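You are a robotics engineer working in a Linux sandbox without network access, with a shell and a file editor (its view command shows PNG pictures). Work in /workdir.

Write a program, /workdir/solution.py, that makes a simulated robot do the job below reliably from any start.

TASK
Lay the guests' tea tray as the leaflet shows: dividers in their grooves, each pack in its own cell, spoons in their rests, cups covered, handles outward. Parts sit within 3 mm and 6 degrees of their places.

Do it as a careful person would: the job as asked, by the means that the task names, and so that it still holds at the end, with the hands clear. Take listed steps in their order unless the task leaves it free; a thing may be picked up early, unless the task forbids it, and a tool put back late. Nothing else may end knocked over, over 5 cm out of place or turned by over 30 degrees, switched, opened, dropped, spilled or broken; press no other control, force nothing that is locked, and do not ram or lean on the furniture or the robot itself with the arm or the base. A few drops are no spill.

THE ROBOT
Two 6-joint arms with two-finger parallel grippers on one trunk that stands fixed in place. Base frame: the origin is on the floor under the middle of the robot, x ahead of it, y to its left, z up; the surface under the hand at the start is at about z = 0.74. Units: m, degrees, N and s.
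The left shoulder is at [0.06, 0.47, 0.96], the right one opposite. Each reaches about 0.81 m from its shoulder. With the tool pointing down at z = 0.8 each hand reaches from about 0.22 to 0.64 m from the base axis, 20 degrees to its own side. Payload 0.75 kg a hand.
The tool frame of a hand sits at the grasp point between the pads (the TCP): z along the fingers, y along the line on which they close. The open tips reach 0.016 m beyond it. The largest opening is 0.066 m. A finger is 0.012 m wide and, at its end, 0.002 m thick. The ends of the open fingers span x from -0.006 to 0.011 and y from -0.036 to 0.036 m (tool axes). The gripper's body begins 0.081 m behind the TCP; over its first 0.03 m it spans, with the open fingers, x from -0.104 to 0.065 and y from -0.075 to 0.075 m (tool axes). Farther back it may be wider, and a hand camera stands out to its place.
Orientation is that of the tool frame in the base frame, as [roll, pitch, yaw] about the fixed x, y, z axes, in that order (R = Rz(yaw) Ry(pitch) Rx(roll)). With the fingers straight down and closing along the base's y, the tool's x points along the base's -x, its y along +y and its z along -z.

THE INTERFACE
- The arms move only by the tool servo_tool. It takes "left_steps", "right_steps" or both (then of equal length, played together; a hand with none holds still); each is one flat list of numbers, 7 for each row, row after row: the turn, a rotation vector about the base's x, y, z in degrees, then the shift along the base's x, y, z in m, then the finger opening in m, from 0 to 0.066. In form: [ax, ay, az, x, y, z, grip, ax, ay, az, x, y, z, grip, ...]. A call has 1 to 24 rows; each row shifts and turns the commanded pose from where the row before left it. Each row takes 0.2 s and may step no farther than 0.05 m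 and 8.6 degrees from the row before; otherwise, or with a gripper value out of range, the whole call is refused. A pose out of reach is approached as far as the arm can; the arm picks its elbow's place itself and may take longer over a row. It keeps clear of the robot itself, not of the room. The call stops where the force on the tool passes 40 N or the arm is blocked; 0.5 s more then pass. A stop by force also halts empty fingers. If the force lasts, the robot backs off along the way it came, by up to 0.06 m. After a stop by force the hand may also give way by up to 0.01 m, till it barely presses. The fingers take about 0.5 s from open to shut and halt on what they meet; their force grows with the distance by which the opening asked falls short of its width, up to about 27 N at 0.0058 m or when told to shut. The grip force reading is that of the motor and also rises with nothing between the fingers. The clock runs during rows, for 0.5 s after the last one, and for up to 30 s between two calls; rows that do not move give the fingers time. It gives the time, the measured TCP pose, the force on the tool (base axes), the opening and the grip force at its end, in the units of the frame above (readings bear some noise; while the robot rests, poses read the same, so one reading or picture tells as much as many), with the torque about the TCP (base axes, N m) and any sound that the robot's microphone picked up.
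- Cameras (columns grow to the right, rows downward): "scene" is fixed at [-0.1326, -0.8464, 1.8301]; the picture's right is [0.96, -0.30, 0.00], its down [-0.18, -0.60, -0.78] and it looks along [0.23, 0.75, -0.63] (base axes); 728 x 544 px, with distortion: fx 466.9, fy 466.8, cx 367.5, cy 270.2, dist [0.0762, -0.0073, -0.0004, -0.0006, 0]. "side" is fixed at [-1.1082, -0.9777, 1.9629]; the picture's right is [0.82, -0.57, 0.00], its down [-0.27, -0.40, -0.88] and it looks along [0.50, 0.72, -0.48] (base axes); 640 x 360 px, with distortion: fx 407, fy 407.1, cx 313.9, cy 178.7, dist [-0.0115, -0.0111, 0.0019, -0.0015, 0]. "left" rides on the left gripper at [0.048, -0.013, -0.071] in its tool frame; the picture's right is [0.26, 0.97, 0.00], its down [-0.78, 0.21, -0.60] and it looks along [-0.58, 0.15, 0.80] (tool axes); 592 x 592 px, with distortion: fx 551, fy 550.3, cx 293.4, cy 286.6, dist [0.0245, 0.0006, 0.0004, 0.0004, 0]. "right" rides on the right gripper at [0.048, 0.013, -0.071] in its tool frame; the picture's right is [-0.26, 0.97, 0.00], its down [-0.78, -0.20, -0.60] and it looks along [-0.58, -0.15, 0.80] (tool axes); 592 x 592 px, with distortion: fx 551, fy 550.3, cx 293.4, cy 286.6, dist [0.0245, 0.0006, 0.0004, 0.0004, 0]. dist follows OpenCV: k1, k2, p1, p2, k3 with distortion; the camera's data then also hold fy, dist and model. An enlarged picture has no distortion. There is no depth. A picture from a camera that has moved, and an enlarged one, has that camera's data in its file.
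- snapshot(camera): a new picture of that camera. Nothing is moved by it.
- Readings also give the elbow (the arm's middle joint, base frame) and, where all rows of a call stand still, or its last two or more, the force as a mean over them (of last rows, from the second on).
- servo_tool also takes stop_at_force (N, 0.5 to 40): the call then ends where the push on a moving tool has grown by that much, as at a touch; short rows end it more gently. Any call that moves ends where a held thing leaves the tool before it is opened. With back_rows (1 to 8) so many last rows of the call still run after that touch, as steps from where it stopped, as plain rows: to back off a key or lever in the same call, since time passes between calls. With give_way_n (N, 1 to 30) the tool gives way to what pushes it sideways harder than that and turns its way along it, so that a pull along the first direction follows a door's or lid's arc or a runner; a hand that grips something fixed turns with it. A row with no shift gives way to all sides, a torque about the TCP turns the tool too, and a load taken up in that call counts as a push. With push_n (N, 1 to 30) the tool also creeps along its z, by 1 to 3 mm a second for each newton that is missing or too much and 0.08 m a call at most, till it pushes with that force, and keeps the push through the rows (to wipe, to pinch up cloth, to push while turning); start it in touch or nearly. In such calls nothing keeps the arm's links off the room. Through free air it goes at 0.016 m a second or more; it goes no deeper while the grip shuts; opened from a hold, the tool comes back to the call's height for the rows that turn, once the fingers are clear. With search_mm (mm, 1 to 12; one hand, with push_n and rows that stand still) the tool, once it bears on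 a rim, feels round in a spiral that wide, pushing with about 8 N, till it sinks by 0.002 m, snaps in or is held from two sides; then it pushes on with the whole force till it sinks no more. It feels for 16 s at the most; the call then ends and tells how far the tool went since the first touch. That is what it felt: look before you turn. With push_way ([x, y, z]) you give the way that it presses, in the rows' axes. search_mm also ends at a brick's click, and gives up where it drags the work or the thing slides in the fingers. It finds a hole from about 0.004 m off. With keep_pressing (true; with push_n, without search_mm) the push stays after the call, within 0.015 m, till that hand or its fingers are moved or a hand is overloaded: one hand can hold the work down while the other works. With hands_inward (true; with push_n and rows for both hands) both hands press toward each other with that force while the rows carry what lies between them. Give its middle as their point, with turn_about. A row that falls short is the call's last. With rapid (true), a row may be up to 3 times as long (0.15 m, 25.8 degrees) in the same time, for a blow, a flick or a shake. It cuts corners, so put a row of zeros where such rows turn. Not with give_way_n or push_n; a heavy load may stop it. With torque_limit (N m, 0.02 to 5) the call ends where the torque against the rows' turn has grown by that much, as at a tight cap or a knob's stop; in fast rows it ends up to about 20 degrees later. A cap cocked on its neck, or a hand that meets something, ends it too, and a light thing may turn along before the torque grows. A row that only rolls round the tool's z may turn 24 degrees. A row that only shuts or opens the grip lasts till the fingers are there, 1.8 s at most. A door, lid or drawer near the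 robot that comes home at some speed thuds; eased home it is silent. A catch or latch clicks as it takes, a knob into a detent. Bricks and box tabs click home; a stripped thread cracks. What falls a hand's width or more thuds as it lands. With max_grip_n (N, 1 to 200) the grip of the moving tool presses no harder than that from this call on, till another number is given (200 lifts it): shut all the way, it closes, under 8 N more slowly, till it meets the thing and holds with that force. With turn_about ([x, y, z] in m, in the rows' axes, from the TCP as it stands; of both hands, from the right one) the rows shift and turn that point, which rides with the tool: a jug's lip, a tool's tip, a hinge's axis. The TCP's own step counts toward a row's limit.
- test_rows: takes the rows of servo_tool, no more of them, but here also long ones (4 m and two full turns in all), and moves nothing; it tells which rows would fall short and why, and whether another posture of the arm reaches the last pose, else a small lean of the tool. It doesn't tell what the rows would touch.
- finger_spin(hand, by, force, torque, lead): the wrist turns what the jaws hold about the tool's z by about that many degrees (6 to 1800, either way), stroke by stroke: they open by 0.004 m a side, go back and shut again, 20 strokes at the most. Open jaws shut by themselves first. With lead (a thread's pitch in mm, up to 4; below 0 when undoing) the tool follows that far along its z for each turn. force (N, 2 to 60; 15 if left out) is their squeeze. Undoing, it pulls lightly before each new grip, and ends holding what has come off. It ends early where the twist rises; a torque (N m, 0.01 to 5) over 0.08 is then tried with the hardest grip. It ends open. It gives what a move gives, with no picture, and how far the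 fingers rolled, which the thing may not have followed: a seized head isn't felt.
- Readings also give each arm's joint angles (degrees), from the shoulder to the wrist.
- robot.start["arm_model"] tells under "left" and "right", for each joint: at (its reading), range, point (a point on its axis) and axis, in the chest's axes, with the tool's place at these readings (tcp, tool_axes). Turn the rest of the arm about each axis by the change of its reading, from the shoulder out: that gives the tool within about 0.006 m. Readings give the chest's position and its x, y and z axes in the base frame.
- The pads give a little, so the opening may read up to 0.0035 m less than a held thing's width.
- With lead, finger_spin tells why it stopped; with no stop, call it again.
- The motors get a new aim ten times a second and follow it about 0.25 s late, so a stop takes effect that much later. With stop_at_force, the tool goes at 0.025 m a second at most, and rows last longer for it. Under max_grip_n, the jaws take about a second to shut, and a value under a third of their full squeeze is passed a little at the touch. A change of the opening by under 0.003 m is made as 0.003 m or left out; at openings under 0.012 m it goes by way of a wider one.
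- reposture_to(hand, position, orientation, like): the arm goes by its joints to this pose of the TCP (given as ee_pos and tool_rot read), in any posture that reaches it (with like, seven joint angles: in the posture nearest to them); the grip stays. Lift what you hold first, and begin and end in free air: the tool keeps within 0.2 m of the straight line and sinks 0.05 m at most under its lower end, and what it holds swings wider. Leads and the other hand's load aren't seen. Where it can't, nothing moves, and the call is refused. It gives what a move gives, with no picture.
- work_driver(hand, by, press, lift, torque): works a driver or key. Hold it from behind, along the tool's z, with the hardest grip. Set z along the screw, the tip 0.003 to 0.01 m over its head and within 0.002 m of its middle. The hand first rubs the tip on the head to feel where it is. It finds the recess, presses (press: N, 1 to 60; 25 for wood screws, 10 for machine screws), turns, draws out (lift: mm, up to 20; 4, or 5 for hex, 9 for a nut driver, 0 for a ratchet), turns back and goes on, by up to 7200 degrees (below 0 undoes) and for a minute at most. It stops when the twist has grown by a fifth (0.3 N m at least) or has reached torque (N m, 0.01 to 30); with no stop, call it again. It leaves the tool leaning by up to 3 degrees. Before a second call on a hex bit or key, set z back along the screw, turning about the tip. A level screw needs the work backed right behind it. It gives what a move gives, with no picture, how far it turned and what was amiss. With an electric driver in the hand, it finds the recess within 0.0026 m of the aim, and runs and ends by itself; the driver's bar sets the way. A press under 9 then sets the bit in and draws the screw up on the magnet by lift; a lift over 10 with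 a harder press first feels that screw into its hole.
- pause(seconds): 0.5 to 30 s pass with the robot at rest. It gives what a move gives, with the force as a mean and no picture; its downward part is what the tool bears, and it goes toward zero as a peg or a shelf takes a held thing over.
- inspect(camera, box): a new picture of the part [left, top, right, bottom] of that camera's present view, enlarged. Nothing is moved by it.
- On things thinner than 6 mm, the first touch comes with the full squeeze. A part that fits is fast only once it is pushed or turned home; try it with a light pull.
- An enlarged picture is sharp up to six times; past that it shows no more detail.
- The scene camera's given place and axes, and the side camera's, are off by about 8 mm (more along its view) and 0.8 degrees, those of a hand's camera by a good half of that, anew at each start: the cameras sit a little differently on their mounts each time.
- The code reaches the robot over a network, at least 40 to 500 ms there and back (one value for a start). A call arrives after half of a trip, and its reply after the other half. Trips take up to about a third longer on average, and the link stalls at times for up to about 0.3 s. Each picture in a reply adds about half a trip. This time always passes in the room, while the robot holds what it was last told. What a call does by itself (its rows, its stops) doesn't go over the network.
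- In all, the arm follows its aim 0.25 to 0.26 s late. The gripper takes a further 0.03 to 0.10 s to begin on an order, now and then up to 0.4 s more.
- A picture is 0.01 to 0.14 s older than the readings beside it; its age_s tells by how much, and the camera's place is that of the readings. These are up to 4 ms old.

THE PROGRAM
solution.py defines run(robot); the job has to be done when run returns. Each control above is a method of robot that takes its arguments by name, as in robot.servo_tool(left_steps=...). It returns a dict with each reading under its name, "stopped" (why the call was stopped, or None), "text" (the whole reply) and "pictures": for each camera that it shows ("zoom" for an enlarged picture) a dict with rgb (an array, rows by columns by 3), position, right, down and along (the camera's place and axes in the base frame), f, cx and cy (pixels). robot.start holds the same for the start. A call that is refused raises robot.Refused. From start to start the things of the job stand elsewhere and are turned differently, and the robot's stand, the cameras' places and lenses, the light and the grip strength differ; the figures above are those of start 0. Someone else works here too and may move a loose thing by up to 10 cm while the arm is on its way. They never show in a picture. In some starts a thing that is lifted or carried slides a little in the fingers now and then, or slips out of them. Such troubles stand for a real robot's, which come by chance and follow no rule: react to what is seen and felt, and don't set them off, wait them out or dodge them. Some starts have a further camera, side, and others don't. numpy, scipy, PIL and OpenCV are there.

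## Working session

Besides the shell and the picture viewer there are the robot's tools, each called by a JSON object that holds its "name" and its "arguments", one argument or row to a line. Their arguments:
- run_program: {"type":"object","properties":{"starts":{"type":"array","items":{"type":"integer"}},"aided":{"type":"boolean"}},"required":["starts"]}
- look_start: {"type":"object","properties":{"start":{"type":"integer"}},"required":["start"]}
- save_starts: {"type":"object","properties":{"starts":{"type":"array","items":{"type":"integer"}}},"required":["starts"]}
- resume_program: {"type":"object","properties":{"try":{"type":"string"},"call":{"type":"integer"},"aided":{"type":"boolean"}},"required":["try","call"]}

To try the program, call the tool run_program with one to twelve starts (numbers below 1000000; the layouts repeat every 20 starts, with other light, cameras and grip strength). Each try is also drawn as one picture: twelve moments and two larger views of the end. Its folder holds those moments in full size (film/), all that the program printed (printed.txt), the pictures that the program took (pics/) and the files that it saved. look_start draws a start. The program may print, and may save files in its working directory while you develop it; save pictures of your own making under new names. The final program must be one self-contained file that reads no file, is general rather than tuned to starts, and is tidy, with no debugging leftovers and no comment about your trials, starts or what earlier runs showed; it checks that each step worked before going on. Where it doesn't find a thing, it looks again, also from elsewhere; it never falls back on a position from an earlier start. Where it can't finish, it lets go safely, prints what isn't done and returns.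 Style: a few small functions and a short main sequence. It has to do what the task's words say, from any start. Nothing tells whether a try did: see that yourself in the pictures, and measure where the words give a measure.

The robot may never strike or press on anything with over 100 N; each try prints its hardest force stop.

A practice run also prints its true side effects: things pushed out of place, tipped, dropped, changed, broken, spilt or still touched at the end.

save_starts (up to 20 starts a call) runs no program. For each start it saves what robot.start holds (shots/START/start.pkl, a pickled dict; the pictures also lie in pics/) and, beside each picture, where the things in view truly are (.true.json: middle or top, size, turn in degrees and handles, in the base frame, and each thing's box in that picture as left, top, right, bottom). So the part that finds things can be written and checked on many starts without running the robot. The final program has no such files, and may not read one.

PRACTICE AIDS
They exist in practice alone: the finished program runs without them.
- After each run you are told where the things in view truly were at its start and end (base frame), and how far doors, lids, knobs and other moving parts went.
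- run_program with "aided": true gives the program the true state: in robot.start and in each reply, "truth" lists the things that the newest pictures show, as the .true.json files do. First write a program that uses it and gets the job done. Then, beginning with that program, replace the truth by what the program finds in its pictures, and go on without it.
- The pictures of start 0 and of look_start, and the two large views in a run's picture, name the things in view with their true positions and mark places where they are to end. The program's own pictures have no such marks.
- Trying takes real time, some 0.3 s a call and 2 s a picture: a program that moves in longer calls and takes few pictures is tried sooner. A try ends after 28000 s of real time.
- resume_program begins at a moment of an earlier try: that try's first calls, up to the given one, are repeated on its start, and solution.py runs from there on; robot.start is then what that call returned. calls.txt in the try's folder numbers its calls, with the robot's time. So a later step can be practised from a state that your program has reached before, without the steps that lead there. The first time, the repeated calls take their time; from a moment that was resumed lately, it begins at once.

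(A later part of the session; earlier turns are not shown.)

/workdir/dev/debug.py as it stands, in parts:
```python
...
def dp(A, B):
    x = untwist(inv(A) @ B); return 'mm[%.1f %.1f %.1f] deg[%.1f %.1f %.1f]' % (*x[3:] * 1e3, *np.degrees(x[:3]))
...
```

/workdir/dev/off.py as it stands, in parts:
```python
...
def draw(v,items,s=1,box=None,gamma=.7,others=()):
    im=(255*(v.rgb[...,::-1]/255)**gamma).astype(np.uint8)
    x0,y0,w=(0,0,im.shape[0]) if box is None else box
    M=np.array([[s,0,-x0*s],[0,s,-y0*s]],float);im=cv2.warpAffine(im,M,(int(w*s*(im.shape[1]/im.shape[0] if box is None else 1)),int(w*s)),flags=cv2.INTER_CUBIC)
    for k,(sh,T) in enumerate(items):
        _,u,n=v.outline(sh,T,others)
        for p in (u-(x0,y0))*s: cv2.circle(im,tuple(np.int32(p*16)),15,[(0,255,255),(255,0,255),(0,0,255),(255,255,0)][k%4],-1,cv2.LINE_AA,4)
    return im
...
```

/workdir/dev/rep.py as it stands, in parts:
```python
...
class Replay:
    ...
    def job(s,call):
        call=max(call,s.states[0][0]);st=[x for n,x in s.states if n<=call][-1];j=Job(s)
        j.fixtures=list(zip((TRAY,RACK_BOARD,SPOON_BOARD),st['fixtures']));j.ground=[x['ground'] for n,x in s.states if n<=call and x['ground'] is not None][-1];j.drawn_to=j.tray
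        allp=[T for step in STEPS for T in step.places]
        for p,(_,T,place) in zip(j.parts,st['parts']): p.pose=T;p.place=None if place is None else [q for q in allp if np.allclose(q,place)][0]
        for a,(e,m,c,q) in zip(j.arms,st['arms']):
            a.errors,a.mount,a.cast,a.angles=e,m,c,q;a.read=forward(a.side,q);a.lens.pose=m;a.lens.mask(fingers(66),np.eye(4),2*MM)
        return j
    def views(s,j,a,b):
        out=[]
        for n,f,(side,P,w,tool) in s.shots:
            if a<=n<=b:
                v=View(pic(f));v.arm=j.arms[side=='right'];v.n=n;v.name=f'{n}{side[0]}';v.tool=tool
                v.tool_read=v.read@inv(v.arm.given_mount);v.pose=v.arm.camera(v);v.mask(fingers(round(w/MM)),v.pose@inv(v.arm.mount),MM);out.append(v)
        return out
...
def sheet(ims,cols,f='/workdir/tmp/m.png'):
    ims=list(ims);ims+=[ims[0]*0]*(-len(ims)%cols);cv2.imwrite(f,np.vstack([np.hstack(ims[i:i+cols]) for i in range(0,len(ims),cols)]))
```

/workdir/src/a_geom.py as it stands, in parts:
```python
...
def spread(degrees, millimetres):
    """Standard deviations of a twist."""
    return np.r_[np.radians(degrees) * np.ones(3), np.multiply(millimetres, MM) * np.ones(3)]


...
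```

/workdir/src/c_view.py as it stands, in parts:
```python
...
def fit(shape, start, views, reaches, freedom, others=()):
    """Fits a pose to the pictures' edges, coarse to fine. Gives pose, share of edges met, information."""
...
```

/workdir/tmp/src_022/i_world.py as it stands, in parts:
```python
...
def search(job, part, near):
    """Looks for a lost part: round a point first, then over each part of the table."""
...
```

{"name": "run_program", "arguments": {
  "starts": [1,2,3,6,7,8],
  "aided": true
}}

```text
start 1: the program ran to its end; ended at 1101 s after 964 calls; force stops 0; side effects: none; picture: runs/024_start1/film.png
truly, at the start (base frame, m): tea tray middle [0.414, 0.092, 0.765], turned -90.0 degrees; divider middle [0.458, 0.477, 0.772], turned -90.0 degrees; divider middle [0.458, 0.402, 0.772], turned -90.0 degrees; divider middle [0.458, 0.327, 0.772], turned -90.0 degrees; green tea pack middle [0.563, 0.37, 0.781], turned -90.0 degrees; breakfast tea pack middle [0.556, 0.452, 0.781], turned -166.0 degrees; coffee pack middle [0.651, 0.257, 0.756], turned -101.0 degrees; sugar pack middle [0.665, 0.416, 0.756], turned 161.0 degrees; tea cup middle [0.616, -0.168, 0.781], turned 19.0 degrees; cup cover middle [0.457, -0.308, 0.762], turned -115.0 degrees; milk portion middle [0.391, 0.483, 0.762], turned -4.0 degrees; coffee spoon middle [0.386, -0.147, 0.761], turned -91.0 degrees; tea cup middle [0.568, -0.288, 0.781], turned -91.0 degrees; cup cover middle [0.347, -0.308, 0.762], turned -115.0 degrees; milk portion middle [0.277, 0.387, 0.756], turned 83.0 degrees; coffee spoon middle [0.385, -0.202, 0.761], turned -91.0 degrees
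truly, at the end (base frame, m): tea tray middle [0.387, 0.062, 0.765], turned -90.0 degrees; divider middle [0.464, 0.176, 0.784], turned 90.0 degrees; divider middle [0.463, 0.138, 0.784], turned -90.0 degrees; divider middle [0.464, 0.099, 0.784], turned -91.0 degrees; green tea pack middle [0.465, 0.195, 0.793], turned -90.0 degrees; breakfast tea pack middle [0.464, 0.157, 0.793], turned 90.0 degrees; coffee pack middle [0.465, 0.117, 0.793], turned -91.0 degrees; sugar pack middle [0.464, 0.081, 0.793], turned 89.0 degrees; tea cup middle [0.347, 0.18, 0.783], turned 90.0 degrees; cup cover middle [0.348, 0.17, 0.824], turned -159.0 degrees; milk portion middle [0.37, 0.061, 0.764], turned -94.0 degrees; coffee spoon middle [0.34, 0.111, 0.773], turned -90.0 degrees; tea cup middle [0.348, -0.056, 0.783], turned -87.0 degrees; cup cover middle [0.348, -0.045, 0.824], turned -84.0 degrees; milk portion middle [0.309, 0.061, 0.764], turned -57.0 degrees; coffee spoon middle [0.344, 0.012, 0.773], turned -90.0 degrees
Not done: breakfast tea
Not done: coffee
Not done: sugar
Not done: bottle
Not done: cup
cpu 67 s, 250 MB

start 2: the program ran to its end; ended at 4828 s after 3350 calls; force stops 1, the hardest at 40 N; side effects: none; picture: runs/024_start2/film.png
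truly, at the start (base frame, m): tea tray middle [0.47, 0.125, 0.765], turned -97.0 degrees; divider middle [0.459, 0.53, 0.772], turned -90.0 degrees; divider middle [0.459, 0.455, 0.772], turned -90.0 degrees; divider middle [0.459, 0.38, 0.772], turned -90.0 degrees; green tea pack middle [0.564, 0.423, 0.781], turned -90.0 degrees; breakfast tea pack middle [0.564, 0.551, 0.781], turned -90.0 degrees; coffee pack middle [0.594, 0.367, 0.781], turned -59.0 degrees; sugar pack middle [0.564, 0.487, 0.781], turned -90.0 degrees; tea cup middle [0.569, -0.124, 0.781], turned -90.0 degrees; cup cover middle [0.508, -0.265, 0.762], turned -94.0 degrees; milk portion middle [0.318, 0.393, 0.762], turned -128.0 degrees; coffee spoon middle [0.384, -0.105, 0.761], turned -90.0 degrees; tea cup middle [0.615, -0.307, 0.781], turned 163.0 degrees; cup cover middle [0.328, -0.274, 0.762], turned -76.0 degrees; milk portion middle [0.338, 0.605, 0.756], turned 178.0 degrees; coffee spoon middle [0.384, -0.16, 0.761], turned -90.0 degrees
truly, at the end (base frame, m): tea tray middle [0.404, 0.109, 0.765], turned -95.0 degrees; divider middle [0.486, 0.178, 0.784], turned 85.0 degrees; divider middle [0.484, 0.14, 0.784], turned -94.0 degrees; green tea pack middle [0.49, 0.236, 0.793], turned -95.0 degrees; breakfast tea pack middle [0.487, 0.198, 0.793], turned 85.0 degrees; coffee pack middle [0.484, 0.158, 0.793], turned -94.0 degrees; sugar pack middle [0.482, 0.121, 0.793], turned 85.0 degrees; tea cup middle [0.375, 0.231, 0.783], turned 83.0 degrees; cup cover middle [0.402, -0.118, 0.762], turned -175.0 degrees; milk portion middle [0.386, 0.11, 0.764], turned 53.0 degrees; coffee spoon middle [0.362, 0.161, 0.773], turned -94.0 degrees; tea cup middle [0.641, -0.313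, 0.773], turned 176.0 degrees; cup cover middle [0.373, 0.219, 0.824], turned 114.0 degrees; milk portion middle [0.326, 0.116, 0.764], turned -28.0 degrees; coffee spoon middle [0.37, 0.041, 0.762], turned 83.0 degrees; sealed water bottle middle [0.463, -0.006, 0.821], turned -160.0 degrees
CRASH TypeError: slice indices must be integers or None or have an __index__ method
cpu 1106 s, 270 MB

start 3: the program ran to its end; ended at 1573 s after 1258 calls; force stops 0; side effects: none; picture: runs/024_start3/film.png
truly, at the start (base frame, m): tea tray middle [0.488, 0.031, 0.765], turned 178.0 degrees; divider middle [0.458, 0.488, 0.772], turned -92.0 degrees; divider middle [0.455, 0.413, 0.772], turned -92.0 degrees; divider middle [0.452, 0.338, 0.772], turned -92.0 degrees; green tea pack middle [0.559, 0.378, 0.781], turned -92.0 degrees; breakfast tea pack middle [0.563, 0.506, 0.781], turned -92.0 degrees; coffee pack middle [0.572, 0.311, 0.781], turned 42.0 degrees; sugar pack middle [0.6, 0.44, 0.781], turned 36.0 degrees; tea cup middle [0.596, -0.164, 0.781], turned 28.0 degrees; cup cover middle [0.455, -0.305, 0.762], turned -90.0 degrees; milk portion middle [0.433, 0.262, 0.756], turned 173.0 degrees; coffee spoon middle [0.366, -0.145, 0.761], turned -90.0 degrees; tea cup middle [0.566, -0.302, 0.781], turned 49.0 degrees; cup cover middle [0.364, -0.286, 0.762], turned -24.0 degrees; milk portion middle [0.316, 0.36, 0.762], turned -59.0 degrees; coffee spoon middle [0.366, -0.2, 0.761], turned -90.0 degrees
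truly, at the end (base frame, m): tea tray middle [0.408, 0.07, 0.765], turned -179.0 degrees; divider middle [0.448, -0.005, 0.784], turned 1.0 degrees; divider middle [0.486, -0.004, 0.784], turned -179.0 degrees; divider middle [0.523, -0.004, 0.784], turned -179.0 degrees; green tea pack middle [0.543, -0.003, 0.793], turned -179.0 degrees; breakfast tea pack middle [0.504, -0.004, 0.793], turned -179.0 degrees; coffee pack middle [0.467, -0.003, 0.793], turned 1.0 degrees; sugar pack middle [0.428, -0.006, 0.793], turned 1.0 degrees; tea cup middle [0.288, 0.108, 0.783], turned -178.0 degrees; cup cover middle [0.517, 0.113, 0.824], turned 31.0 degrees; milk portion middle [0.407, 0.147, 0.764], turned 125.0 degrees; coffee spoon middle [0.458, 0.118, 0.773], turned -179.0 degrees; tea cup middle [0.528, 0.111, 0.783], turned -1.0 degrees; cup cover middle [0.301, 0.108, 0.824], turned 68.0 degrees; milk portion middle [0.409, 0.088, 0.764], turned -42.0 degrees; coffee spoon middle [0.356, 0.115, 0.773], turned -179.0 degrees
Not done: cup
cpu 80 s, 266 MB

start 6: the program ran to its end; ended at 978 s after 780 calls; force stops 0; side effects: none; picture: runs/024_start6/film.png
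truly, at the start (base frame, m): tea tray middle [0.378, 0.139, 0.765], turned -90.0 degrees; divider middle [0.423, 0.532, 0.772], turned -93.0 degrees; divider middle [0.418, 0.458, 0.772], turned -93.0 degrees; divider middle [0.414, 0.383, 0.772], turned -93.0 degrees; green tea pack middle [0.551, 0.417, 0.781], turned -9.0 degrees; breakfast tea pack middle [0.529, 0.547, 0.781], turned -93.0 degrees; coffee pack middle [0.574, 0.34, 0.779], turned 108.0 degrees; sugar pack middle [0.525, 0.483, 0.781], turned -93.0 degrees; tea cup middle [0.565, -0.121, 0.781], turned -99.0 degrees; cup cover middle [0.43, -0.287, 0.762], turned 82.0 degrees; coffee spoon middle [0.345, -0.098, 0.761], turned -97.0 degrees; tea cup middle [0.527, -0.261, 0.781], turned 4.0 degrees; cup cover middle [0.317, -0.305, 0.762], turned 40.0 degrees; milk portion middle [0.295, 0.407, 0.762], turned -5.0 degrees; coffee spoon middle [0.339, -0.153, 0.761], turned -97.0 degrees; sealed water bottle middle [0.443, -0.161, 0.819], turned -97.0 degrees
truly, at the end (base frame, m): tea tray middle [0.378, 0.139, 0.765], turned -90.0 degrees; divider middle [0.454, 0.214, 0.784], turned 90.0 degrees; divider middle [0.454, 0.252, 0.784], turned -90.0 degrees; divider middle [0.454, 0.177, 0.784], turned -90.0 degrees; green tea pack middle [0.455, 0.272, 0.793], turned -90.0 degrees; breakfast tea pack middle [0.453, 0.234, 0.793], turned 90.0 degrees; coffee pack middle [0.453, 0.196, 0.793], turned 90.0 degrees; sugar pack middle [0.453, 0.158, 0.793], turned -90.0 degrees; tea cup middle [0.336, 0.02, 0.783], turned -89.0 degrees; cup cover middle [0.339, 0.247, 0.824], turned 143.0 degrees; milk portion middle [0.359, 0.14, 0.764], turned -11.0 degrees; coffee spoon middle [0.333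, 0.19, 0.773], turned -90.0 degrees; tea cup middle [0.338, 0.259, 0.783], turned 89.0 degrees; cup cover middle [0.337, 0.032, 0.824], turned 113.0 degrees; milk portion middle [0.299, 0.14, 0.764], turned -109.0 degrees; coffee spoon middle [0.334, 0.089, 0.773], turned -90.0 degrees
cpu 61 s, 250 MB

start 7: the program ran to its end; ended at 5753 s after 4337 calls; force stops 3, the hardest at 40 N; side effects: welcome shower tipped; tea divider on the floor; welcome shower was pushed out of place; picture: runs/024_start7/film.png
truly, at the start (base frame, m): tea tray middle [0.466, -0.016, 0.765], turned -176.0 degrees; divider middle [0.495, 0.387, 0.772], turned -92.0 degrees; divider middle [0.492, 0.312, 0.772], turned -92.0 degrees; divider middle [0.49, 0.237, 0.772], turned -92.0 degrees; green tea pack middle [0.596, 0.276, 0.781], turned -92.0 degrees; breakfast tea pack middle [0.594, 0.407, 0.781], turned 173.0 degrees; coffee pack middle [0.593, 0.201, 0.781], turned -137.0 degrees; sugar pack middle [0.599, 0.34, 0.781], turned -92.0 degrees; tea cup middle [0.616, -0.279, 0.781], turned 42.0 degrees; cup cover middle [0.485, -0.42, 0.762], turned -90.0 degrees; milk portion middle [0.404, 0.397, 0.762], turned -177.0 degrees; coffee spoon middle [0.394, -0.26, 0.761], turned -90.0 degrees; tea cup middle [0.585, -0.421, 0.781], turned -103.0 degrees; cup cover middle [0.354, -0.462, 0.762], turned -137.0 degrees; milk portion middle [0.377, 0.206, 0.762], turned 100.0 degrees; coffee spoon middle [0.394, -0.315, 0.761], turned -90.0 degrees
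truly, at the end (base frame, m): tea tray middle [0.426, -0.061, 0.765], turned -175.0 degrees; divider middle [0.547, -0.128, 0.784], turned -175.0 degrees; divider middle [0.312, 0.442, 0.002], turned -6.0 degrees; divider middle [0.508, -0.131, 0.784], turned 5.0 degrees; green tea pack middle [0.565, -0.126, 0.793], turned -175.0 degrees; breakfast tea pack middle [0.526, -0.129, 0.793], turned 5.0 degrees; coffee pack middle [0.49, -0.133, 0.793], turned -175.0 degrees; sugar pack middle [0.452, -0.135, 0.793], turned -175.0 degrees; tea cup middle [0.541, -0.014, 0.783], turned -6.0 degrees; cup cover middle [0.531, -0.013, 0.824], turned 35.0 degrees; milk portion middle [0.421, 0.018, 0.764], turned 151.0 degrees; coffee spoon middle [0.394, -0.26, 0.765], turned -4.0 degrees; tea cup middle [0.304, -0.032, 0.783], turned -176.0 degrees; cup cover middle [0.315, -0.031, 0.824], turned -73.0 degrees; milk portion middle [0.424, -0.045, 0.764], turned 138.0 degrees; coffee spoon middle [0.472, -0.01, 0.773], turned -175.0 degrees
Not done: divider
Not done: spoon
cpu 496 s, 256 MB

start 8: the program ran to its end; ended at 738 s after 630 calls; force stops 0; side effects: none; picture: runs/024_start8/film.png
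truly, at the start (base frame, m): tea tray middle [0.513, 0.022, 0.765], turned -90.0 degrees; divider middle [0.458, 0.435, 0.772], turned -92.0 degrees; divider middle [0.456, 0.36, 0.772], turned -92.0 degrees; divider middle [0.454, 0.285, 0.772], turned -92.0 degrees; green tea pack middle [0.602, 0.31, 0.781], turned -146.0 degrees; breakfast tea pack middle [0.577, 0.46, 0.781], turned 3.0 degrees; coffee pack middle [0.582, 0.237, 0.781], turned 3.0 degrees; sugar pack middle [0.581, 0.39, 0.781], turned -100.0 degrees; tea cup middle [0.554, -0.23, 0.781], turned -94.0 degrees; cup cover middle [0.422, -0.418, 0.761], turned 95.0 degrees; milk portion middle [0.394, 0.374, 0.762], turned 86.0 degrees; coffee spoon middle [0.371, -0.199, 0.761], turned -94.0 degrees; tea cup middle [0.558, -0.411, 0.781], turned -159.0 degrees; cup cover middle [0.317, -0.413, 0.761], turned 117.0 degrees; milk portion middle [0.523, 0.386, 0.762], turned 176.0 degrees; coffee spoon middle [0.368, -0.254, 0.761], turned -94.0 degrees
truly, at the end (base frame, m): tea tray middle [0.395, 0.016, 0.765], turned -90.0 degrees; divider middle [0.472, 0.13, 0.784], turned -90.0 degrees; divider middle [0.472, 0.092, 0.784], turned -90.0 degrees; divider middle [0.471, 0.054, 0.784], turned -90.0 degrees; green tea pack middle [0.472, 0.149, 0.793], turned 90.0 degrees; breakfast tea pack middle [0.472, 0.111, 0.793], turned -90.0 degrees; coffee pack middle [0.472, 0.074, 0.793], turned -90.0 degrees; sugar pack middle [0.471, 0.036, 0.793], turned -90.0 degrees; tea cup middle [0.554, -0.23, 0.781], turned -94.0 degrees; cup cover middle [0.422, -0.418, 0.761], turned 95.0 degrees; milk portion middle [0.318, 0.018, 0.764], turned 42.0 degrees; coffee spoon middle [0.349, 0.066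, 0.773], turned -90.0 degrees; tea cup middle [0.391, 0.178, 0.799], turned 85.0 degrees; cup cover middle [0.317, -0.413, 0.761], turned 117.0 degrees; milk portion middle [0.379, 0.015, 0.764], turned 102.0 degrees; coffee spoon middle [0.352, -0.033, 0.773], turned -90.0 degrees
CRASH TypeError: slice indices must be integers or None or have an __index__ method
cpu 53 s, 256 MB
```

```bash
cd /workdir; python3 dev/sum.py 024 | cut -c1-420; grep -A14 CRASH runs/024_start8/notes.txt | grep -v '\^' | tail -8 | cut -c1-170; for n in 1 3 6 8; do echo == $n; grep -E "TROUBLE|REVIEW|SHORT|located" runs/024_start$n/notes.txt | tail -n +16 | head -30 | cut -c1-130; done
```

```text
024_start1 1101s 965c carries 20 slips 0 trouble 0 reviews 3 short 0  coffee pack:[2. 2. 0.] y-1 t0 bottle:unseen worst 2.5 | Not done: breakfast tea;Not done: coffee;Not done: sugar;Not done: bottle;Not done: cup;cpu 67 s, 250 MB;
024_start2 4827s 3351c carries 62 slips 2 trouble 38 reviews 75 short 0  divider:[-0.9 -1.7 17. ] y2 t31 spoon:[ 20.7  17.6 -11. ] y-2 t180 tea cup:[-238.2    0.5    0. ] y-2 t0 cover:[118.3  57.8 -62. ] y0 t0 worst 2.1 | CRASH TypeError: slice indices must be integers or None or have an __index__ method;cpu 1106 s, 270 MB;
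024_start3 1572s 1259c carries 23 slips 0 trouble 3 reviews 6 short 0  bottle:unseen worst 2.1 | Not done: cup;cpu 80 s, 266 MB;
024_start6 977s 781c carries 20 slips 0 trouble 1 reviews 3 short 0  bottle:unseen worst 2.0 | cpu 61 s, 250 MB;
024_start7 5753s 4338c carries 83 slips 1 trouble 57 reviews 98 short 1  divider:[-37.6   0.9   0. ] y0 t0 bottle:unseen spoon:[-100.3   -1.3    0. ] y0 t0 tea cup:[0.5 3.2 0. ] y-11 t0 worst 2.2 | Not done: divider;Not done: spoon;cpu 496 s, 256 MB;
024_start8 738s 631c carries 14 slips 1 trouble 1 reviews 2 short 1  bottle:unseen spoon:[-1.   2.5  0. ] y0 t0 tea cup:[-16.8  12.   31. ] y0 t3 tea cup:[126.8 199.   -2. ] y-4 t0 cover:[537. -38. -63.] y0 t19 cover:[321. -38. -63.] y0 t19 worst 2.2 | CRASH TypeError: slice indices must be integers or None or have an __index__ method;cpu 53 s, 256 MB;
  File "solution.py", line 1577, in run
    lay(job, step)
  File "solution.py", line 1559, in lay
    fill(job, step, name, place)
  File "solution.py", line 1548, in fill
    if not advance(job, step, name, place):
  File "solution.py", line 1539, in advance
    carry_over(job, part, carry)
== 1
  74 #42  located milk 0.51 [280.87 389.47 754.23] 81.10
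 119 #53 REVIEW [0.38 0.07]
 926 #794 REVIEW [0.38 0.07]
1073 #950 REVIEW [0.38 0.07]
== 3
  77 #42  located milk 0.65 [434.22 273.18 753.8 ] 80.89
 128 #54 REVIEW [0.4  0.06]
 294 #223 TROUBLE in put it does not go in 56.00 [519.24  -5.31 841.13]
 320 #242 TROUBLE divider it does not go in
 320 #242 REVIEW [ 0.52 -0.  ]
 350 #257 TROUBLE divider it is not where it was
 350 #257 REVIEW [0.46 0.49]
 364 #265  located divider 0.72 [459.38 476.8  766.13] 89.05
 706 #561 TROUBLE in put it does not go in 46.50 [492.41  -7.57 862.11]
 727 #571 TROUBLE breakfast tea it does not go in
 727 #571 REVIEW [ 0.51 -0.01]
1436 #1158 REVIEW [0.41 0.07]
1551 #1246 REVIEW [0.41 0.07]
== 6
  76 #42  located milk 0.57 [314.07 559.44 748.51] 0.73
 500 #388 TROUBLE milk it is not where it was
 500 #388 REVIEW [0.31 0.56]
 513 #396  located milk 0.61 [349.88 500.86 748.53] 0.33
 906 #731 REVIEW [0.38 0.14]
 958 #769 REVIEW [0.38 0.14]
== 8
  74 #41  located milk 0.61 [519.11 392.48 748.07] 0.60
 126 #57 REVIEW [0.39 0.02]
 693 #599 TROUBLE in put stopped in row 10 (right hand): the held thing left the tool; the commanded pose is now the measured one 
 696 #601 TROUBLE cup stopped in row 10 (right hand): the held thing left the tool; the commanded pose is now the measured one
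 696 #601 REVIEW [ 0.48 -0.28]
 706 #609  located cup 0.57 [ 505.57 -316.77  748.84] 0.07
 738 #629 SHORT ['right hand out of reach, approached as far as the arm can: row 1 (row 1: the arm is stretched; short by 0.034 m 
```

```bash
cd /workdir; sed -n '/926 #794 REVIEW/,$p' runs/024_start1/notes.txt | grep -v '^ *[0-9]* #[0-9]*    ' | cut -c1-140 | head -64
```

```text
 926 #794 REVIEW [0.38 0.07]
 945 #804  fixture 0 [np.float64(0.63), np.float64(0.63)] mm[0.0 -0.3 0.1] deg[-0.0 -0.0 -0.1]
 945 #804   confirm divider 0.53 61 mm[1.0 0.1 -0.9] deg[-0.1 0.0 -0.9]
 945 #804   confirm divider 0.48 132 mm[0.8 0.5 0.4] deg[-0.1 -0.0 -0.8]
 945 #804   confirm divider 0.50 84 mm[-0.1 2.0 -0.3] deg[0.6 0.6 -0.5]
 945 #804   confirm green tea 0.55 88 mm[1.3 -0.6 0.5] deg[-0.3 -0.4 -0.2]
 945 #804   confirm breakfast tea 0.53 159 mm[-0.1 1.5 0.8] deg[1.2 0.2 -0.5]
 945 #804   confirm coffee 0.57 263 mm[1.4 -0.8 0.3] deg[-0.8 -0.5 0.1]
 945 #804   confirm sugar 0.63 294 mm[-0.1 0.5 0.1] deg[0.3 -0.0 -0.6]
 945 #804   confirm bottle 0.57 353 mm[0.7 0.1 -0.3] deg[0.2 -0.1 -0.0]
 945 #804   confirm milk 0.79 247 mm[0.4 0.2 0.2] deg[0.2 0.1 -0.0]
 945 #804   confirm milk 0.78 214 mm[-0.4 0.1 0.6] deg[0.5 0.5 0.0]
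 945 #804   confirm spoon 0.65 508 mm[0.1 -1.2 -0.2] deg[0.5 -0.2 -0.4]
 945 #804   confirm spoon 0.63 478 mm[1.0 0.6 -1.0] deg[-0.3 -0.8 0.7]
 945 #804   confirm cup 0.55 99 mm[-2.5 1.2 0.5] deg[0.5 0.2 0.0]
 945 #804   confirm cup 0.40 96 mm[-0.1 0.0 0.8] deg[-0.9 0.5 0.4]
 945 #804   confirm cover 0.63 326 mm[-0.4 -0.7 -0.2] deg[-0.1 0.4 -0.0]
 945 #804   confirm cover 0.50 376 mm[-0.6 -0.1 1.0] deg[0.6 -0.8 -0.0]
 945 #804   off divider [-0.48 -0.25 -0.93] 0.91
 945 #804   off divider [-0.44  0.05  0.43] 0.76
 945 #804   off divider [-0.7   1.64 -0.27] 0.80
 945 #804   off green tea [-0.08  0.15  0.05] 0.71
 945 #804   off breakfast tea [-1.99  1.35  0.28] 0.92
 945 #804   off coffee [ 0.2  -1.86  0.25] 1.16
 945 #804   off sugar [-1.77  1.54 -0.1 ] 0.81
 945 #804   off bottle [ 2.59 -0.4  -0.63] 0.06
 945 #804   off milk [0.28 0.88 0.18] 0.13
 945 #804   off milk [-1.18  0.26  0.48] 0.65
 945 #804   off spoon [ 0.48 -1.93 -0.32] 0.42
 945 #804   off spoon [ 0.71  1.72 -0.9 ] 0.95
 945 #804   off cup [-1.21  0.06  0.61] 0.65
 945 #804   off cup [-1.09  0.6   1.16] 0.99
 945 #804   off cover [ 1.31 -0.69  0.1 ] 0.34
 945 #804   off cover [ 0.34 -0.09  1.08] 0.99
 945 #804   off bottle [ 2.59 -0.4  -0.63] 0.06
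 945 #804 CARRY bottle right 0.80 [ 0.45 -0.04] 0.06 [ 0.45 -0.04] 0.00 lean [8.01 8.  ] 52.20 
 957 #809   confirm bottle 0.64 116 mm[-0.6 0.0 -0.1] deg[-0.2 0.1 -0.1]
 962 #815   confirm bottle 0.54 113 mm[-1.1 0.1 0.8] deg[0.1 0.7 0.1]
 967 #820   gripped 50.50 mm[-2.5 0.3 -0.8] deg[0.2 -0.2 0.0]
 970 #822   held 0.50 1 mm[-0.8 0.3 1.3] deg[0.2 -0.8 0.2]
 970 #822   tray 0.37 19 mm[0.2 -0.0 0.0] deg[0.0 -0.0 0.0]
 971 #824   held 0.50 1 mm[0.0 0.0 0.0] deg[0.0 -0.0 0.1]
 971 #824   tray 0.35 21 mm[-0.2 -0.0 -0.0] deg[-0.0 -0.0 0.0]
 983 #839   held 0.51 1 mm[-0.0 0.0 0.0] deg[-0.0 -0.0 0.1]
 983 #839   tray 0.34 17 mm[0.1 0.3 0.0] deg[0.0 -0.0 0.0]
 992 #851   held 0.51 1 mm[0.0 0.0 0.0] deg[0.0 -0.0 0.1]
 992 #851   tray 0.31 14 mm[0.0 -0.1 0.0] deg[-0.0 0.0 -0.0]
1005 #866   held 0.51 1 mm[-0.0 -0.0 -0.0] deg[-0.0 0.0 0.1]
1005 #866   tray 0.39 22 mm[-0.1 -0.1 0.0] deg[0.0 -0.0 0.0]
1011 #874   held 0.50 1 mm[0.0 -0.0 0.0] deg[-0.0 -0.0 0.1]
1011 #874   tray 0.38 20 mm[0.0 -0.3 -0.0] deg[-0.0 0.0 -0.0]
1021 #886   held 0.49 1 mm[-0.0 0.0 -0.0] deg[0.0 0.0 0.1]
1021 #886   tray 0.40 22 mm[-0.2 0.3 0.0] deg[0.0 -0.0 0.0]
1025 #892   held 0.48 1 mm[0.0 -0.0 0.0] deg[-0.0 -0.0 -0.0]
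1025 #892   tray 0.34 17 mm[0.0 -0.3 -0.0] deg[-0.0 0.0 -0.0]
1037 #907   held 0.49 1 mm[0.1 0.0 0.0] deg[0.0 -0.0 -0.0]
1037 #907   tray 0.38 20 mm[0.1 0.3 0.0] deg[0.0 -0.0 -0.0]
1050 #922   held 0.50 1 mm[-0.0 -0.0 -0.0] deg[-0.0 0.0 0.1]
1050 #922   tray 0.39 20 mm[-0.1 -0.2 0.0] deg[0.0 -0.0 0.0]
1055 #929   held 0.49 1 mm[0.0 -0.0 0.0] deg[-0.0 -0.0 -0.0]
1055 #929   tray 0.36 18 mm[0.2 0.0 -0.0] deg[-0.0 0.0 -0.0]
1067 #944   held 0.50 1 mm[-0.0 0.0 -0.0] deg[0.0 0.0 0.1]
1067 #944   tray 0.34 19 mm[0.4 0.1 0.0] deg[0.0 -0.0 0.0]
1071 #947   lowered to 1.32 try 11 mm[1.4 0.5 1.3] deg[0.0 -0.2 -0.1]
```

```bash
cd /workdir && cat > dev/n1.py <<'EOF'
"""n1.py RUN..: tries per put, by kind; tray samples"""
import sys,re,glob,collections
D=collections.defaultdict(list)
for d in sorted(sum([glob.glob(f'/workdir/runs/{r}_start*') for r in sys.argv[1:]],[]),key=lambda d:int(d.split('start')[1])):
    n=d.split('start')[1];name=None;seen=collections.Counter()
    for l in open(d+'/notes.txt'):
        m=re.search(r'CARRY (.*?) (left|right) .*lean \[ *([\d.]+) +([\d.]+)',l)
        if m: name=m[1];name='pack' if 'tea' in name or name in('coffee','sugar') else name;side=m[2][0];lean=float(m[4]);ts=[];ent=False;seen[name]+=1
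        m=re.search(r'  tray ([\d.]+) (\d+)',l)
        if m: ts.append(int(m[2]))
        if ' enter ' in l: ent=True
        m=re.search(r'lowered (to -?[\d.]+ try|spoon) (\d+)',l)
        if name and seen[name]<8 and ent and (m or 'put it does not go' in l):
            D[name].append(f"{n}{side}{lean:.0f}:{m[2] if m else 'X'}({ts[-1]})");ent=False
for k,v in D.items(): print(k,' '.join(v))
EOF
python3 dev/n1.py 024
```

```text
Traceback (most recent call last):
  File "/workdir/dev/n1.py", line 10, in <module>
    if m: ts.append(int(m[2]))
          ^^
NameError: name 'ts' is not defined
```

```bash
cd /workdir && sed -i 's/name=None;seen/name=None;ts=[];ent=False;seen/' dev/n1.py && python3 dev/n1.py 024
```

```text
Traceback (most recent call last):
  File "/workdir/dev/n1.py", line 14, in <module>
    D[name].append(f"{n}{side}{lean:.0f}:{m[2] if m else 'X'}({ts[-1]})");ent=False
                                                               ~~^^^^
IndexError: list index out of range
```

```bash
cd /workdir && sed -i 's/({ts\[-1\]})/({ts[-1] if ts else None})/' dev/n1.py && python3 dev/n1.py 024
```

```text
divider 1l0:1(256) 1l0:1(312) 1l0:1(239) 2l0:1(234) 2l0:1(262) 2l0:3(234) 3l32:X(7) 3l32:2(7) 3l40:1(26) 3l24:1(270) 3l48:2(46) 6l0:3(238) 6l0:1(259) 6l0:1(226) 7r16:1(76) 8l0:3(246) 8l0:5(237) 8l0:4(285) 8l0:7(218) 8l0:3(250) 8l0:4(174)
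pack 1r48:1(84) 1r48:2(94) 1r48:5(90) 1r48:10(69) 1l56:1(232) 1l0:1(134) 1l8:1(127) 2l0:1(103) 2l0:2(134) 2l8:1(101) 2l8:1(131) 2l8:1(118) 3l40:1(115) 3l40:2(95) 3l24:1(129) 3l24:X(143) 3l32:1(17) 3l16:1(26) 3l16:2(20) 3l8:2(73) 3l8:3(72) 3l8:4(60) 3r16:1(0) 6l0:5(105) 6l8:2(94) 6l8:1(129) 6l8:2(108) 6l8:1(127) 6l0:1(79) 7r16:1(28) 7r8:5(27) 7r8:7(20) 7r8:2(42) 8l8:3(42) 8l8:1(99) 8l8:1(99) 8l8:1(116)
bottle 1r8:3(14) 1r8:4(17) 1r8:11(19) 2r16:X(10) 2r16:X(16) 2r16:1(26) 3r0:2(32) 6r16:1(12) 6r16:4(9) 7r0:1(103) 8r0:2(31)
milk 1l0:1(115) 1l40:1(146) 2l0:1(155) 2l48:1(38) 3l0:1(140) 3l48:5(56) 6l0:1(144) 6l0:1(126) 7l24:X(47) 7l16:1(116) 7l0:X(167) 8l0:1(113) 8l0:1(119)
spoon 1r14:4(12) 1r8:3(18) 2r20:1(20) 2l8:1(17) 3r24:2(10) 3l8:1(17) 3r24:1(17) 3l27:2(12) 6l32:1(20) 6r14:2(45) 7r14:2(53) 7r0:X(58) 8r14:1(9) 8r8:1(12)
cup 1r40:1(5) 1r40:3(3) 1r0:1(126) 1r0:2(124) 2r16:1(175) 2r16:X(165) 2r24:1(28) 2r24:X(65) 2r16:1(88) 2r16:X(81) 2r8:5(25) 2r8:11(27) 2l16:1(63) 3r16:1(92) 3l8:2(18) 3r16:1(17) 6r8:4(115) 6r8:5(114) 6l0:1(68) 6r16:1(68) 7r24:1(28) 7r0:1(120)
cover 1r40:1(17) 1r0:1(81) 2r0:X(None) 2r8:X(None) 3r48:1(0) 3r16:1(49) 6r8:1(50) 6l0:1(84) 6r0:2(57) 7r24:1(27) 7r0:1(73)
```

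```bash
cd /workdir && grep -E "TROUBLE|REVIEW|SHORT|located|CARRY" runs/024_start2/notes.txt | tail -n +17 | sed 's/; the commanded pose is now the measured one//; s/stopped in row//' | cut -c1-135 | head -62
```

```text
 112 #49 REVIEW [ 0.37 -0.39]
 128 #58 REVIEW [ 0.58 -0.17]
 144 #66  located cover 0.37 [ 514.9  -265.71  749.37] 1.14
 173 #82 REVIEW [0.4  0.12]
 184 #90 CARRY divider left 1.11 [0.45 0.4 ] 1.74 [0.48 0.16] 0.00 lean [1.74 0.  ] 56.50 
 213 #114 CARRY divider left 1.09 [0.45 0.55] 0.31 [0.48 0.2 ] 0.00 lean [0.31 0.  ] 56.50 
 250 #140 CARRY divider left 1.11 [0.45 0.47] 0.09 [0.48 0.23] 0.00 lean [0.09 0.  ] 56.50 
 289 #178 CARRY sugar left 0.87 [0.55 0.51] 0.49 [0.48 0.14] 0.00 lean [0.49 0.  ] 48 
 340 #220 CARRY coffee left 0.85 [0.59 0.39] 0.13 [0.48 0.18] 0.00 lean [8.05 8.  ] 48 
 373 #249 CARRY breakfast tea left 0.95 [0.55 0.57] 0.15 [0.48 0.22] 0.00 lean [7.89 8.  ] 48 
 412 #277 CARRY green tea left 0.96 [0.56 0.44] 0.49 [0.49 0.25] 0.00 lean [7.69 8.  ] 48 
 442 #303 CARRY bottle right 1.18 [ 0.49 -0.16] 0.16 [0.46 0.01] 0.00 lean [16.14 16.  ] 52.20 
 586 #468 TROUBLE in put it does not go in 50.50 [465.64  13.37 859.93]
 676 #575 TROUBLE bottle it does not go in
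 676 #575 REVIEW [ 0.49 -0.16]
 688 #583  located bottle 0.40 [ 492.05 -155.76  747.71] 0.22
 688 #583 CARRY bottle right 2.01 [ 0.49 -0.16] 0.22 [0.46 0.01] 0.00 lean [16.21 16.  ] 52.20 
 824 #738 TROUBLE in put it does not go in 50.50 [457.91   9.36 852.59]
 836 #746 TROUBLE bottle it does not go in
 836 #746 REVIEW [0.46 0.01]
 848 #754 CARRY bottle right 1.47 [ 0.49 -0.16] 0.22 [ 0.46 -0.01] 0.00 lean [15.89 16.  ] 52.20 
 884 #786 CARRY milk left 1.67 [0.31 0.41] 0.42 [0.38 0.11] 0.00 lean [0.42 0.  ] 34.50 
 906 #802 TROUBLE in put the tray is not where it was 34.50 [380.22 102.83 805.07]
 916 #809 TROUBLE milk the tray is not where it was
 916 #809 REVIEW [0.4 0.1]
 929 #817  located divider 0.40 [246.2   99.08 738.79] 11.95
 929 #817  located breakfast tea 0.46 [489.96 221.24 759.91] 6.96
 929 #817  located coffee 0.45 [479.19 182.42 757.56] 3.37
 929 #817  located sugar 0.51 [480.07 142.79 759.63] 2.00
 929 #817  located bottle 0.45 [463.6   12.59 749.23] 0.36
 929 #817 REVIEW [0.58 0.29]
 950 #825  located divider 0.37 [676.6  145.16 763.62] 94.09
 950 #825  located divider 0.52 [666.8  165.92 771.44] 8.02
 950 #825  located green tea 0.44 [486.06 255.05 759.46] 0.91
 950 #825  located breakfast tea 0.41 [485.34 213.19 759.12] 3.60
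 950 #825  located coffee 0.36 [481.19 178.72 825.67] 179.36
 950 #825  located sugar 0.43 [479.87 143.28 759.76] 2.63
 950 #825 CARRY milk left 1.99 [0.31 0.41] 0.42 [0.38 0.13] 0.00 lean [0.42 0.  ] 34.50 
 992 #852 CARRY milk left 7.51 [0.32 0.61] 80.10 [0.32 0.13] 0.00 lean [33.97 48.  ] 34.50 
1026 #872 CARRY spoon right 8.41 [ 0.39 -0.11] 2.77 [0.35 0.08] 12.00 lean [15.98 19.91] 9 
1065 #903 CARRY spoon left 1.86 [0.35 0.08] 0.36 [0.36 0.18] 0.00 lean [0.36 0.  ] 9 
1078 #909 TROUBLE spoon it is not where it was
1078 #909 REVIEW [0.35 0.08]
1091 #917  located bottle 0.39 [463.81  12.47 749.93] 0.06
1091 #917  located spoon 0.66 [352.97  97.33 760.19] 4.76
1091 #917 CARRY spoon left 8.39 [0.35 0.1 ] 4.76 [0.36 0.18] 12.00 lean [ 9.54 14.39] 9 press
1117 #930 TROUBLE spoon  1 (left hand): the force on the tool passed its limit at 40 N (the readings are from after the stop)
1117 #930 REVIEW [0.35 0.1 ]
1131 #938  located divider 0.63 [484.89 236.52 758.5 ] 0.49
1131 #938 CARRY spoon right 14.30 [ 0.39 -0.16] 1.95 [0.4  0.05] 0.00 lean [24.43 24.  ] 9 press
1170 #961 CARRY spoon left 7.34 [0.4  0.05] 0.38 [0.36 0.18] 0.00 lean [16.38 16.  ] 9 press
1188 #967 TROUBLE spoon it is not where it was
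1188 #967 REVIEW [0.4  0.05]
1202 #975  located spoon 0.68 [401.77  73.52 760.13] 3.25
1202 #975 CARRY spoon left 6.05 [0.35 0.1 ] 5.28 [0.36 0.18] 0.00 lean [9.29 8.  ] 9 press
1227 #996 CARRY spoon left 8.17 [0.4  0.07] 3.25 [0.35 0.08] 12.00 lean [31.62 33.95] 9 press
1238 #1004 TROUBLE in put  8 (left hand): the held thing left the tool 0.00 [407.03  82.24 831.94]
1240 #1006 TROUBLE spoon  8 (left hand): the held thing left the tool
1240 #1006 REVIEW [0.41 0.08]
1257 #1015  located spoon 0.67 [407.88  76.1  760.13] 2.63
1257 #1015 CARRY spoon left 7.94 [0.41 0.08] 2.63 [0.35 0.08] 12.00 lean [31.22 33.95] 9 press
1279 #1032 TROUBLE spoon the grip missed
```

```bash
cd /workdir && grep -h calibrated runs/024_start*/notes.txt runs/022_start*/notes.txt; cat > tmp/q.py <<'EOF'
import sys;sys.path.insert(0,'dev')
from rep import *
for run in ('022_start2','024_start2','024_start1'):
    R=Replay(run);j=R.job(0)
    for a in j.arms: print(run,a.side,a.errors[:6],np.degrees(a.errors[6:9]),a.errors[9:12]*1e3,np.degrees(a.errors[12:15]),a.errors[15:]*1e3,dp(a.given_mount,a.mount))
R=Replay('024_start2');j=R.job(0);vs=R.views(j,0,44)
sheet([cv2.resize(draw(v,j.fixtures),(250,250),interpolation=cv2.INTER_AREA) for v in vs],6)
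for v in vs: print(v.name,[round(fit(s,T,[v],(2,1,1),spread(.5,2))[1],2) for s,T in j.fixtures],end='; ')
EOF
python3 tmp/q.py | sed 's/np.float64//g'
```

```text
  74 #42 calibrated 40 0.97 0 [0.41 0.1 ] -90.03
  68 #41 calibrated 35 1.56 2 [0.47 0.14] -95.45
  77 #42 calibrated 38 0.85 0 [0.49 0.03] 178.07
  76 #42 calibrated 39 0.90 0 [0.38 0.14] -90.75
  78 #40 calibrated 38 1.06 0 [ 0.47 -0.01] -176.02
  74 #41 calibrated 42 0.89 0 [0.52 0.03] -89.38
  79 #42 calibrated 39 0.81 0 [0.46 0.02] -88.78
  74 #42 calibrated 37 0.87 0 [0.47 0.13] -95.58
  76 #42 calibrated 39 1.01 0 [0.38 0.14] -90.75
  72 #41 calibrated 42 0.87 0 [0.52 0.03] -89.34
022_start2 left [-0.667 -0.857  0.021 -1.618  2.741 -0.763] [0.243 0.873 0.   ] [ 0.179 -2.112 -0.119] [ 0.34  -0.157  0.004] [0.377 0.154 0.182] mm[2.1 3.2 6.5] deg[ 0.2 -0.2  0.5]
022_start2 right [ 2.268  0.085 -0.248 -3.465 -2.929 -4.64 ] [-0.325  0.266  0.   ] [-0.179  2.112  2.144] [-0.2   -0.209 -0.026] [-0.175  0.139 -0.097] mm[-3.9 -1.1  8.2] deg[ 0.1 -0.3 -0.3]
024_start2 left [-0.831 -0.723 -0.057 -1.615  2.769 -0.777] [0.258 0.827 0.   ] [0.191 7.396 0.45 ] [ 0.319 -0.127  0.004] [0.272 0.068 0.298] mm[2.1 3.2 6.5] deg[ 0.2 -0.2  0.5]
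024_start2 right [ 2.295  0.601 -0.454 -3.478 -2.832 -4.838] [-0.087 -0.186  0.   ] [-0.191 -7.396  1.02 ] [-0.443 -0.09  -0.027] [-0.458 -0.524  0.198] mm[-3.6 -1.2  8.2] deg[ 0.  -0.5 -0.3]
024_start1 left [ 0.188 -0.34   0.005 -1.235  3.205 -0.215] [ 0.331  0.172 -0.   ] [-0.058  1.095 -0.585] [ 0.401 -0.235  0.001] [-0.923  0.776  0.001] mm[-5.5 -5.7 -5.8] deg[ 0.3  0.5 -0.2]
024_start1 right [-0.778 -0.124 -0.803  3.407  2.186 -1.988] [ 0.11   0.533 -0.   ] [ 0.058 -1.095  0.187] [-0.163 -0.022 -0.011] [-0.606  0.353  0.218] mm[-1.1  5.  10.1] deg[-0.2 -0.5 -0.1]
4l [(0.73), (0.66), 0.0]; 6l [(0.8), 0.0, (0.2)]; 8l [(0.65), (0.65), 0.0]; 11l [(0.8), (0.67), (0.23)]; 13l [(0.64), (0.76), 0.0]; 15l [(0.78), (0.7), (0.52)]; 17l [(0.77), (0.67), 0.0]; 19l [(0.75), 0.0, (0.04)]; 21l [(0.75), (0.76), 0.0]; 24r [(0.28), 0.0, (0.43)]; 26r [(0.24), 0.0, (0.45)]; 28r [(0.19), 0.0, (0.44)]; 30r [(0.31), (0.06), (0.47)]; 32r [0.0, 0.0, (0.42)]; 34r [0.0, 0.0, (0.43)]; 36r [(0.29), (0.21), 0.0]; 38r [(0.33), 0.0, (0.54)]; 40r [(0.43), (0.47), (0.42)]; 43r [0.0, 0.0, (0.51)]; 
```

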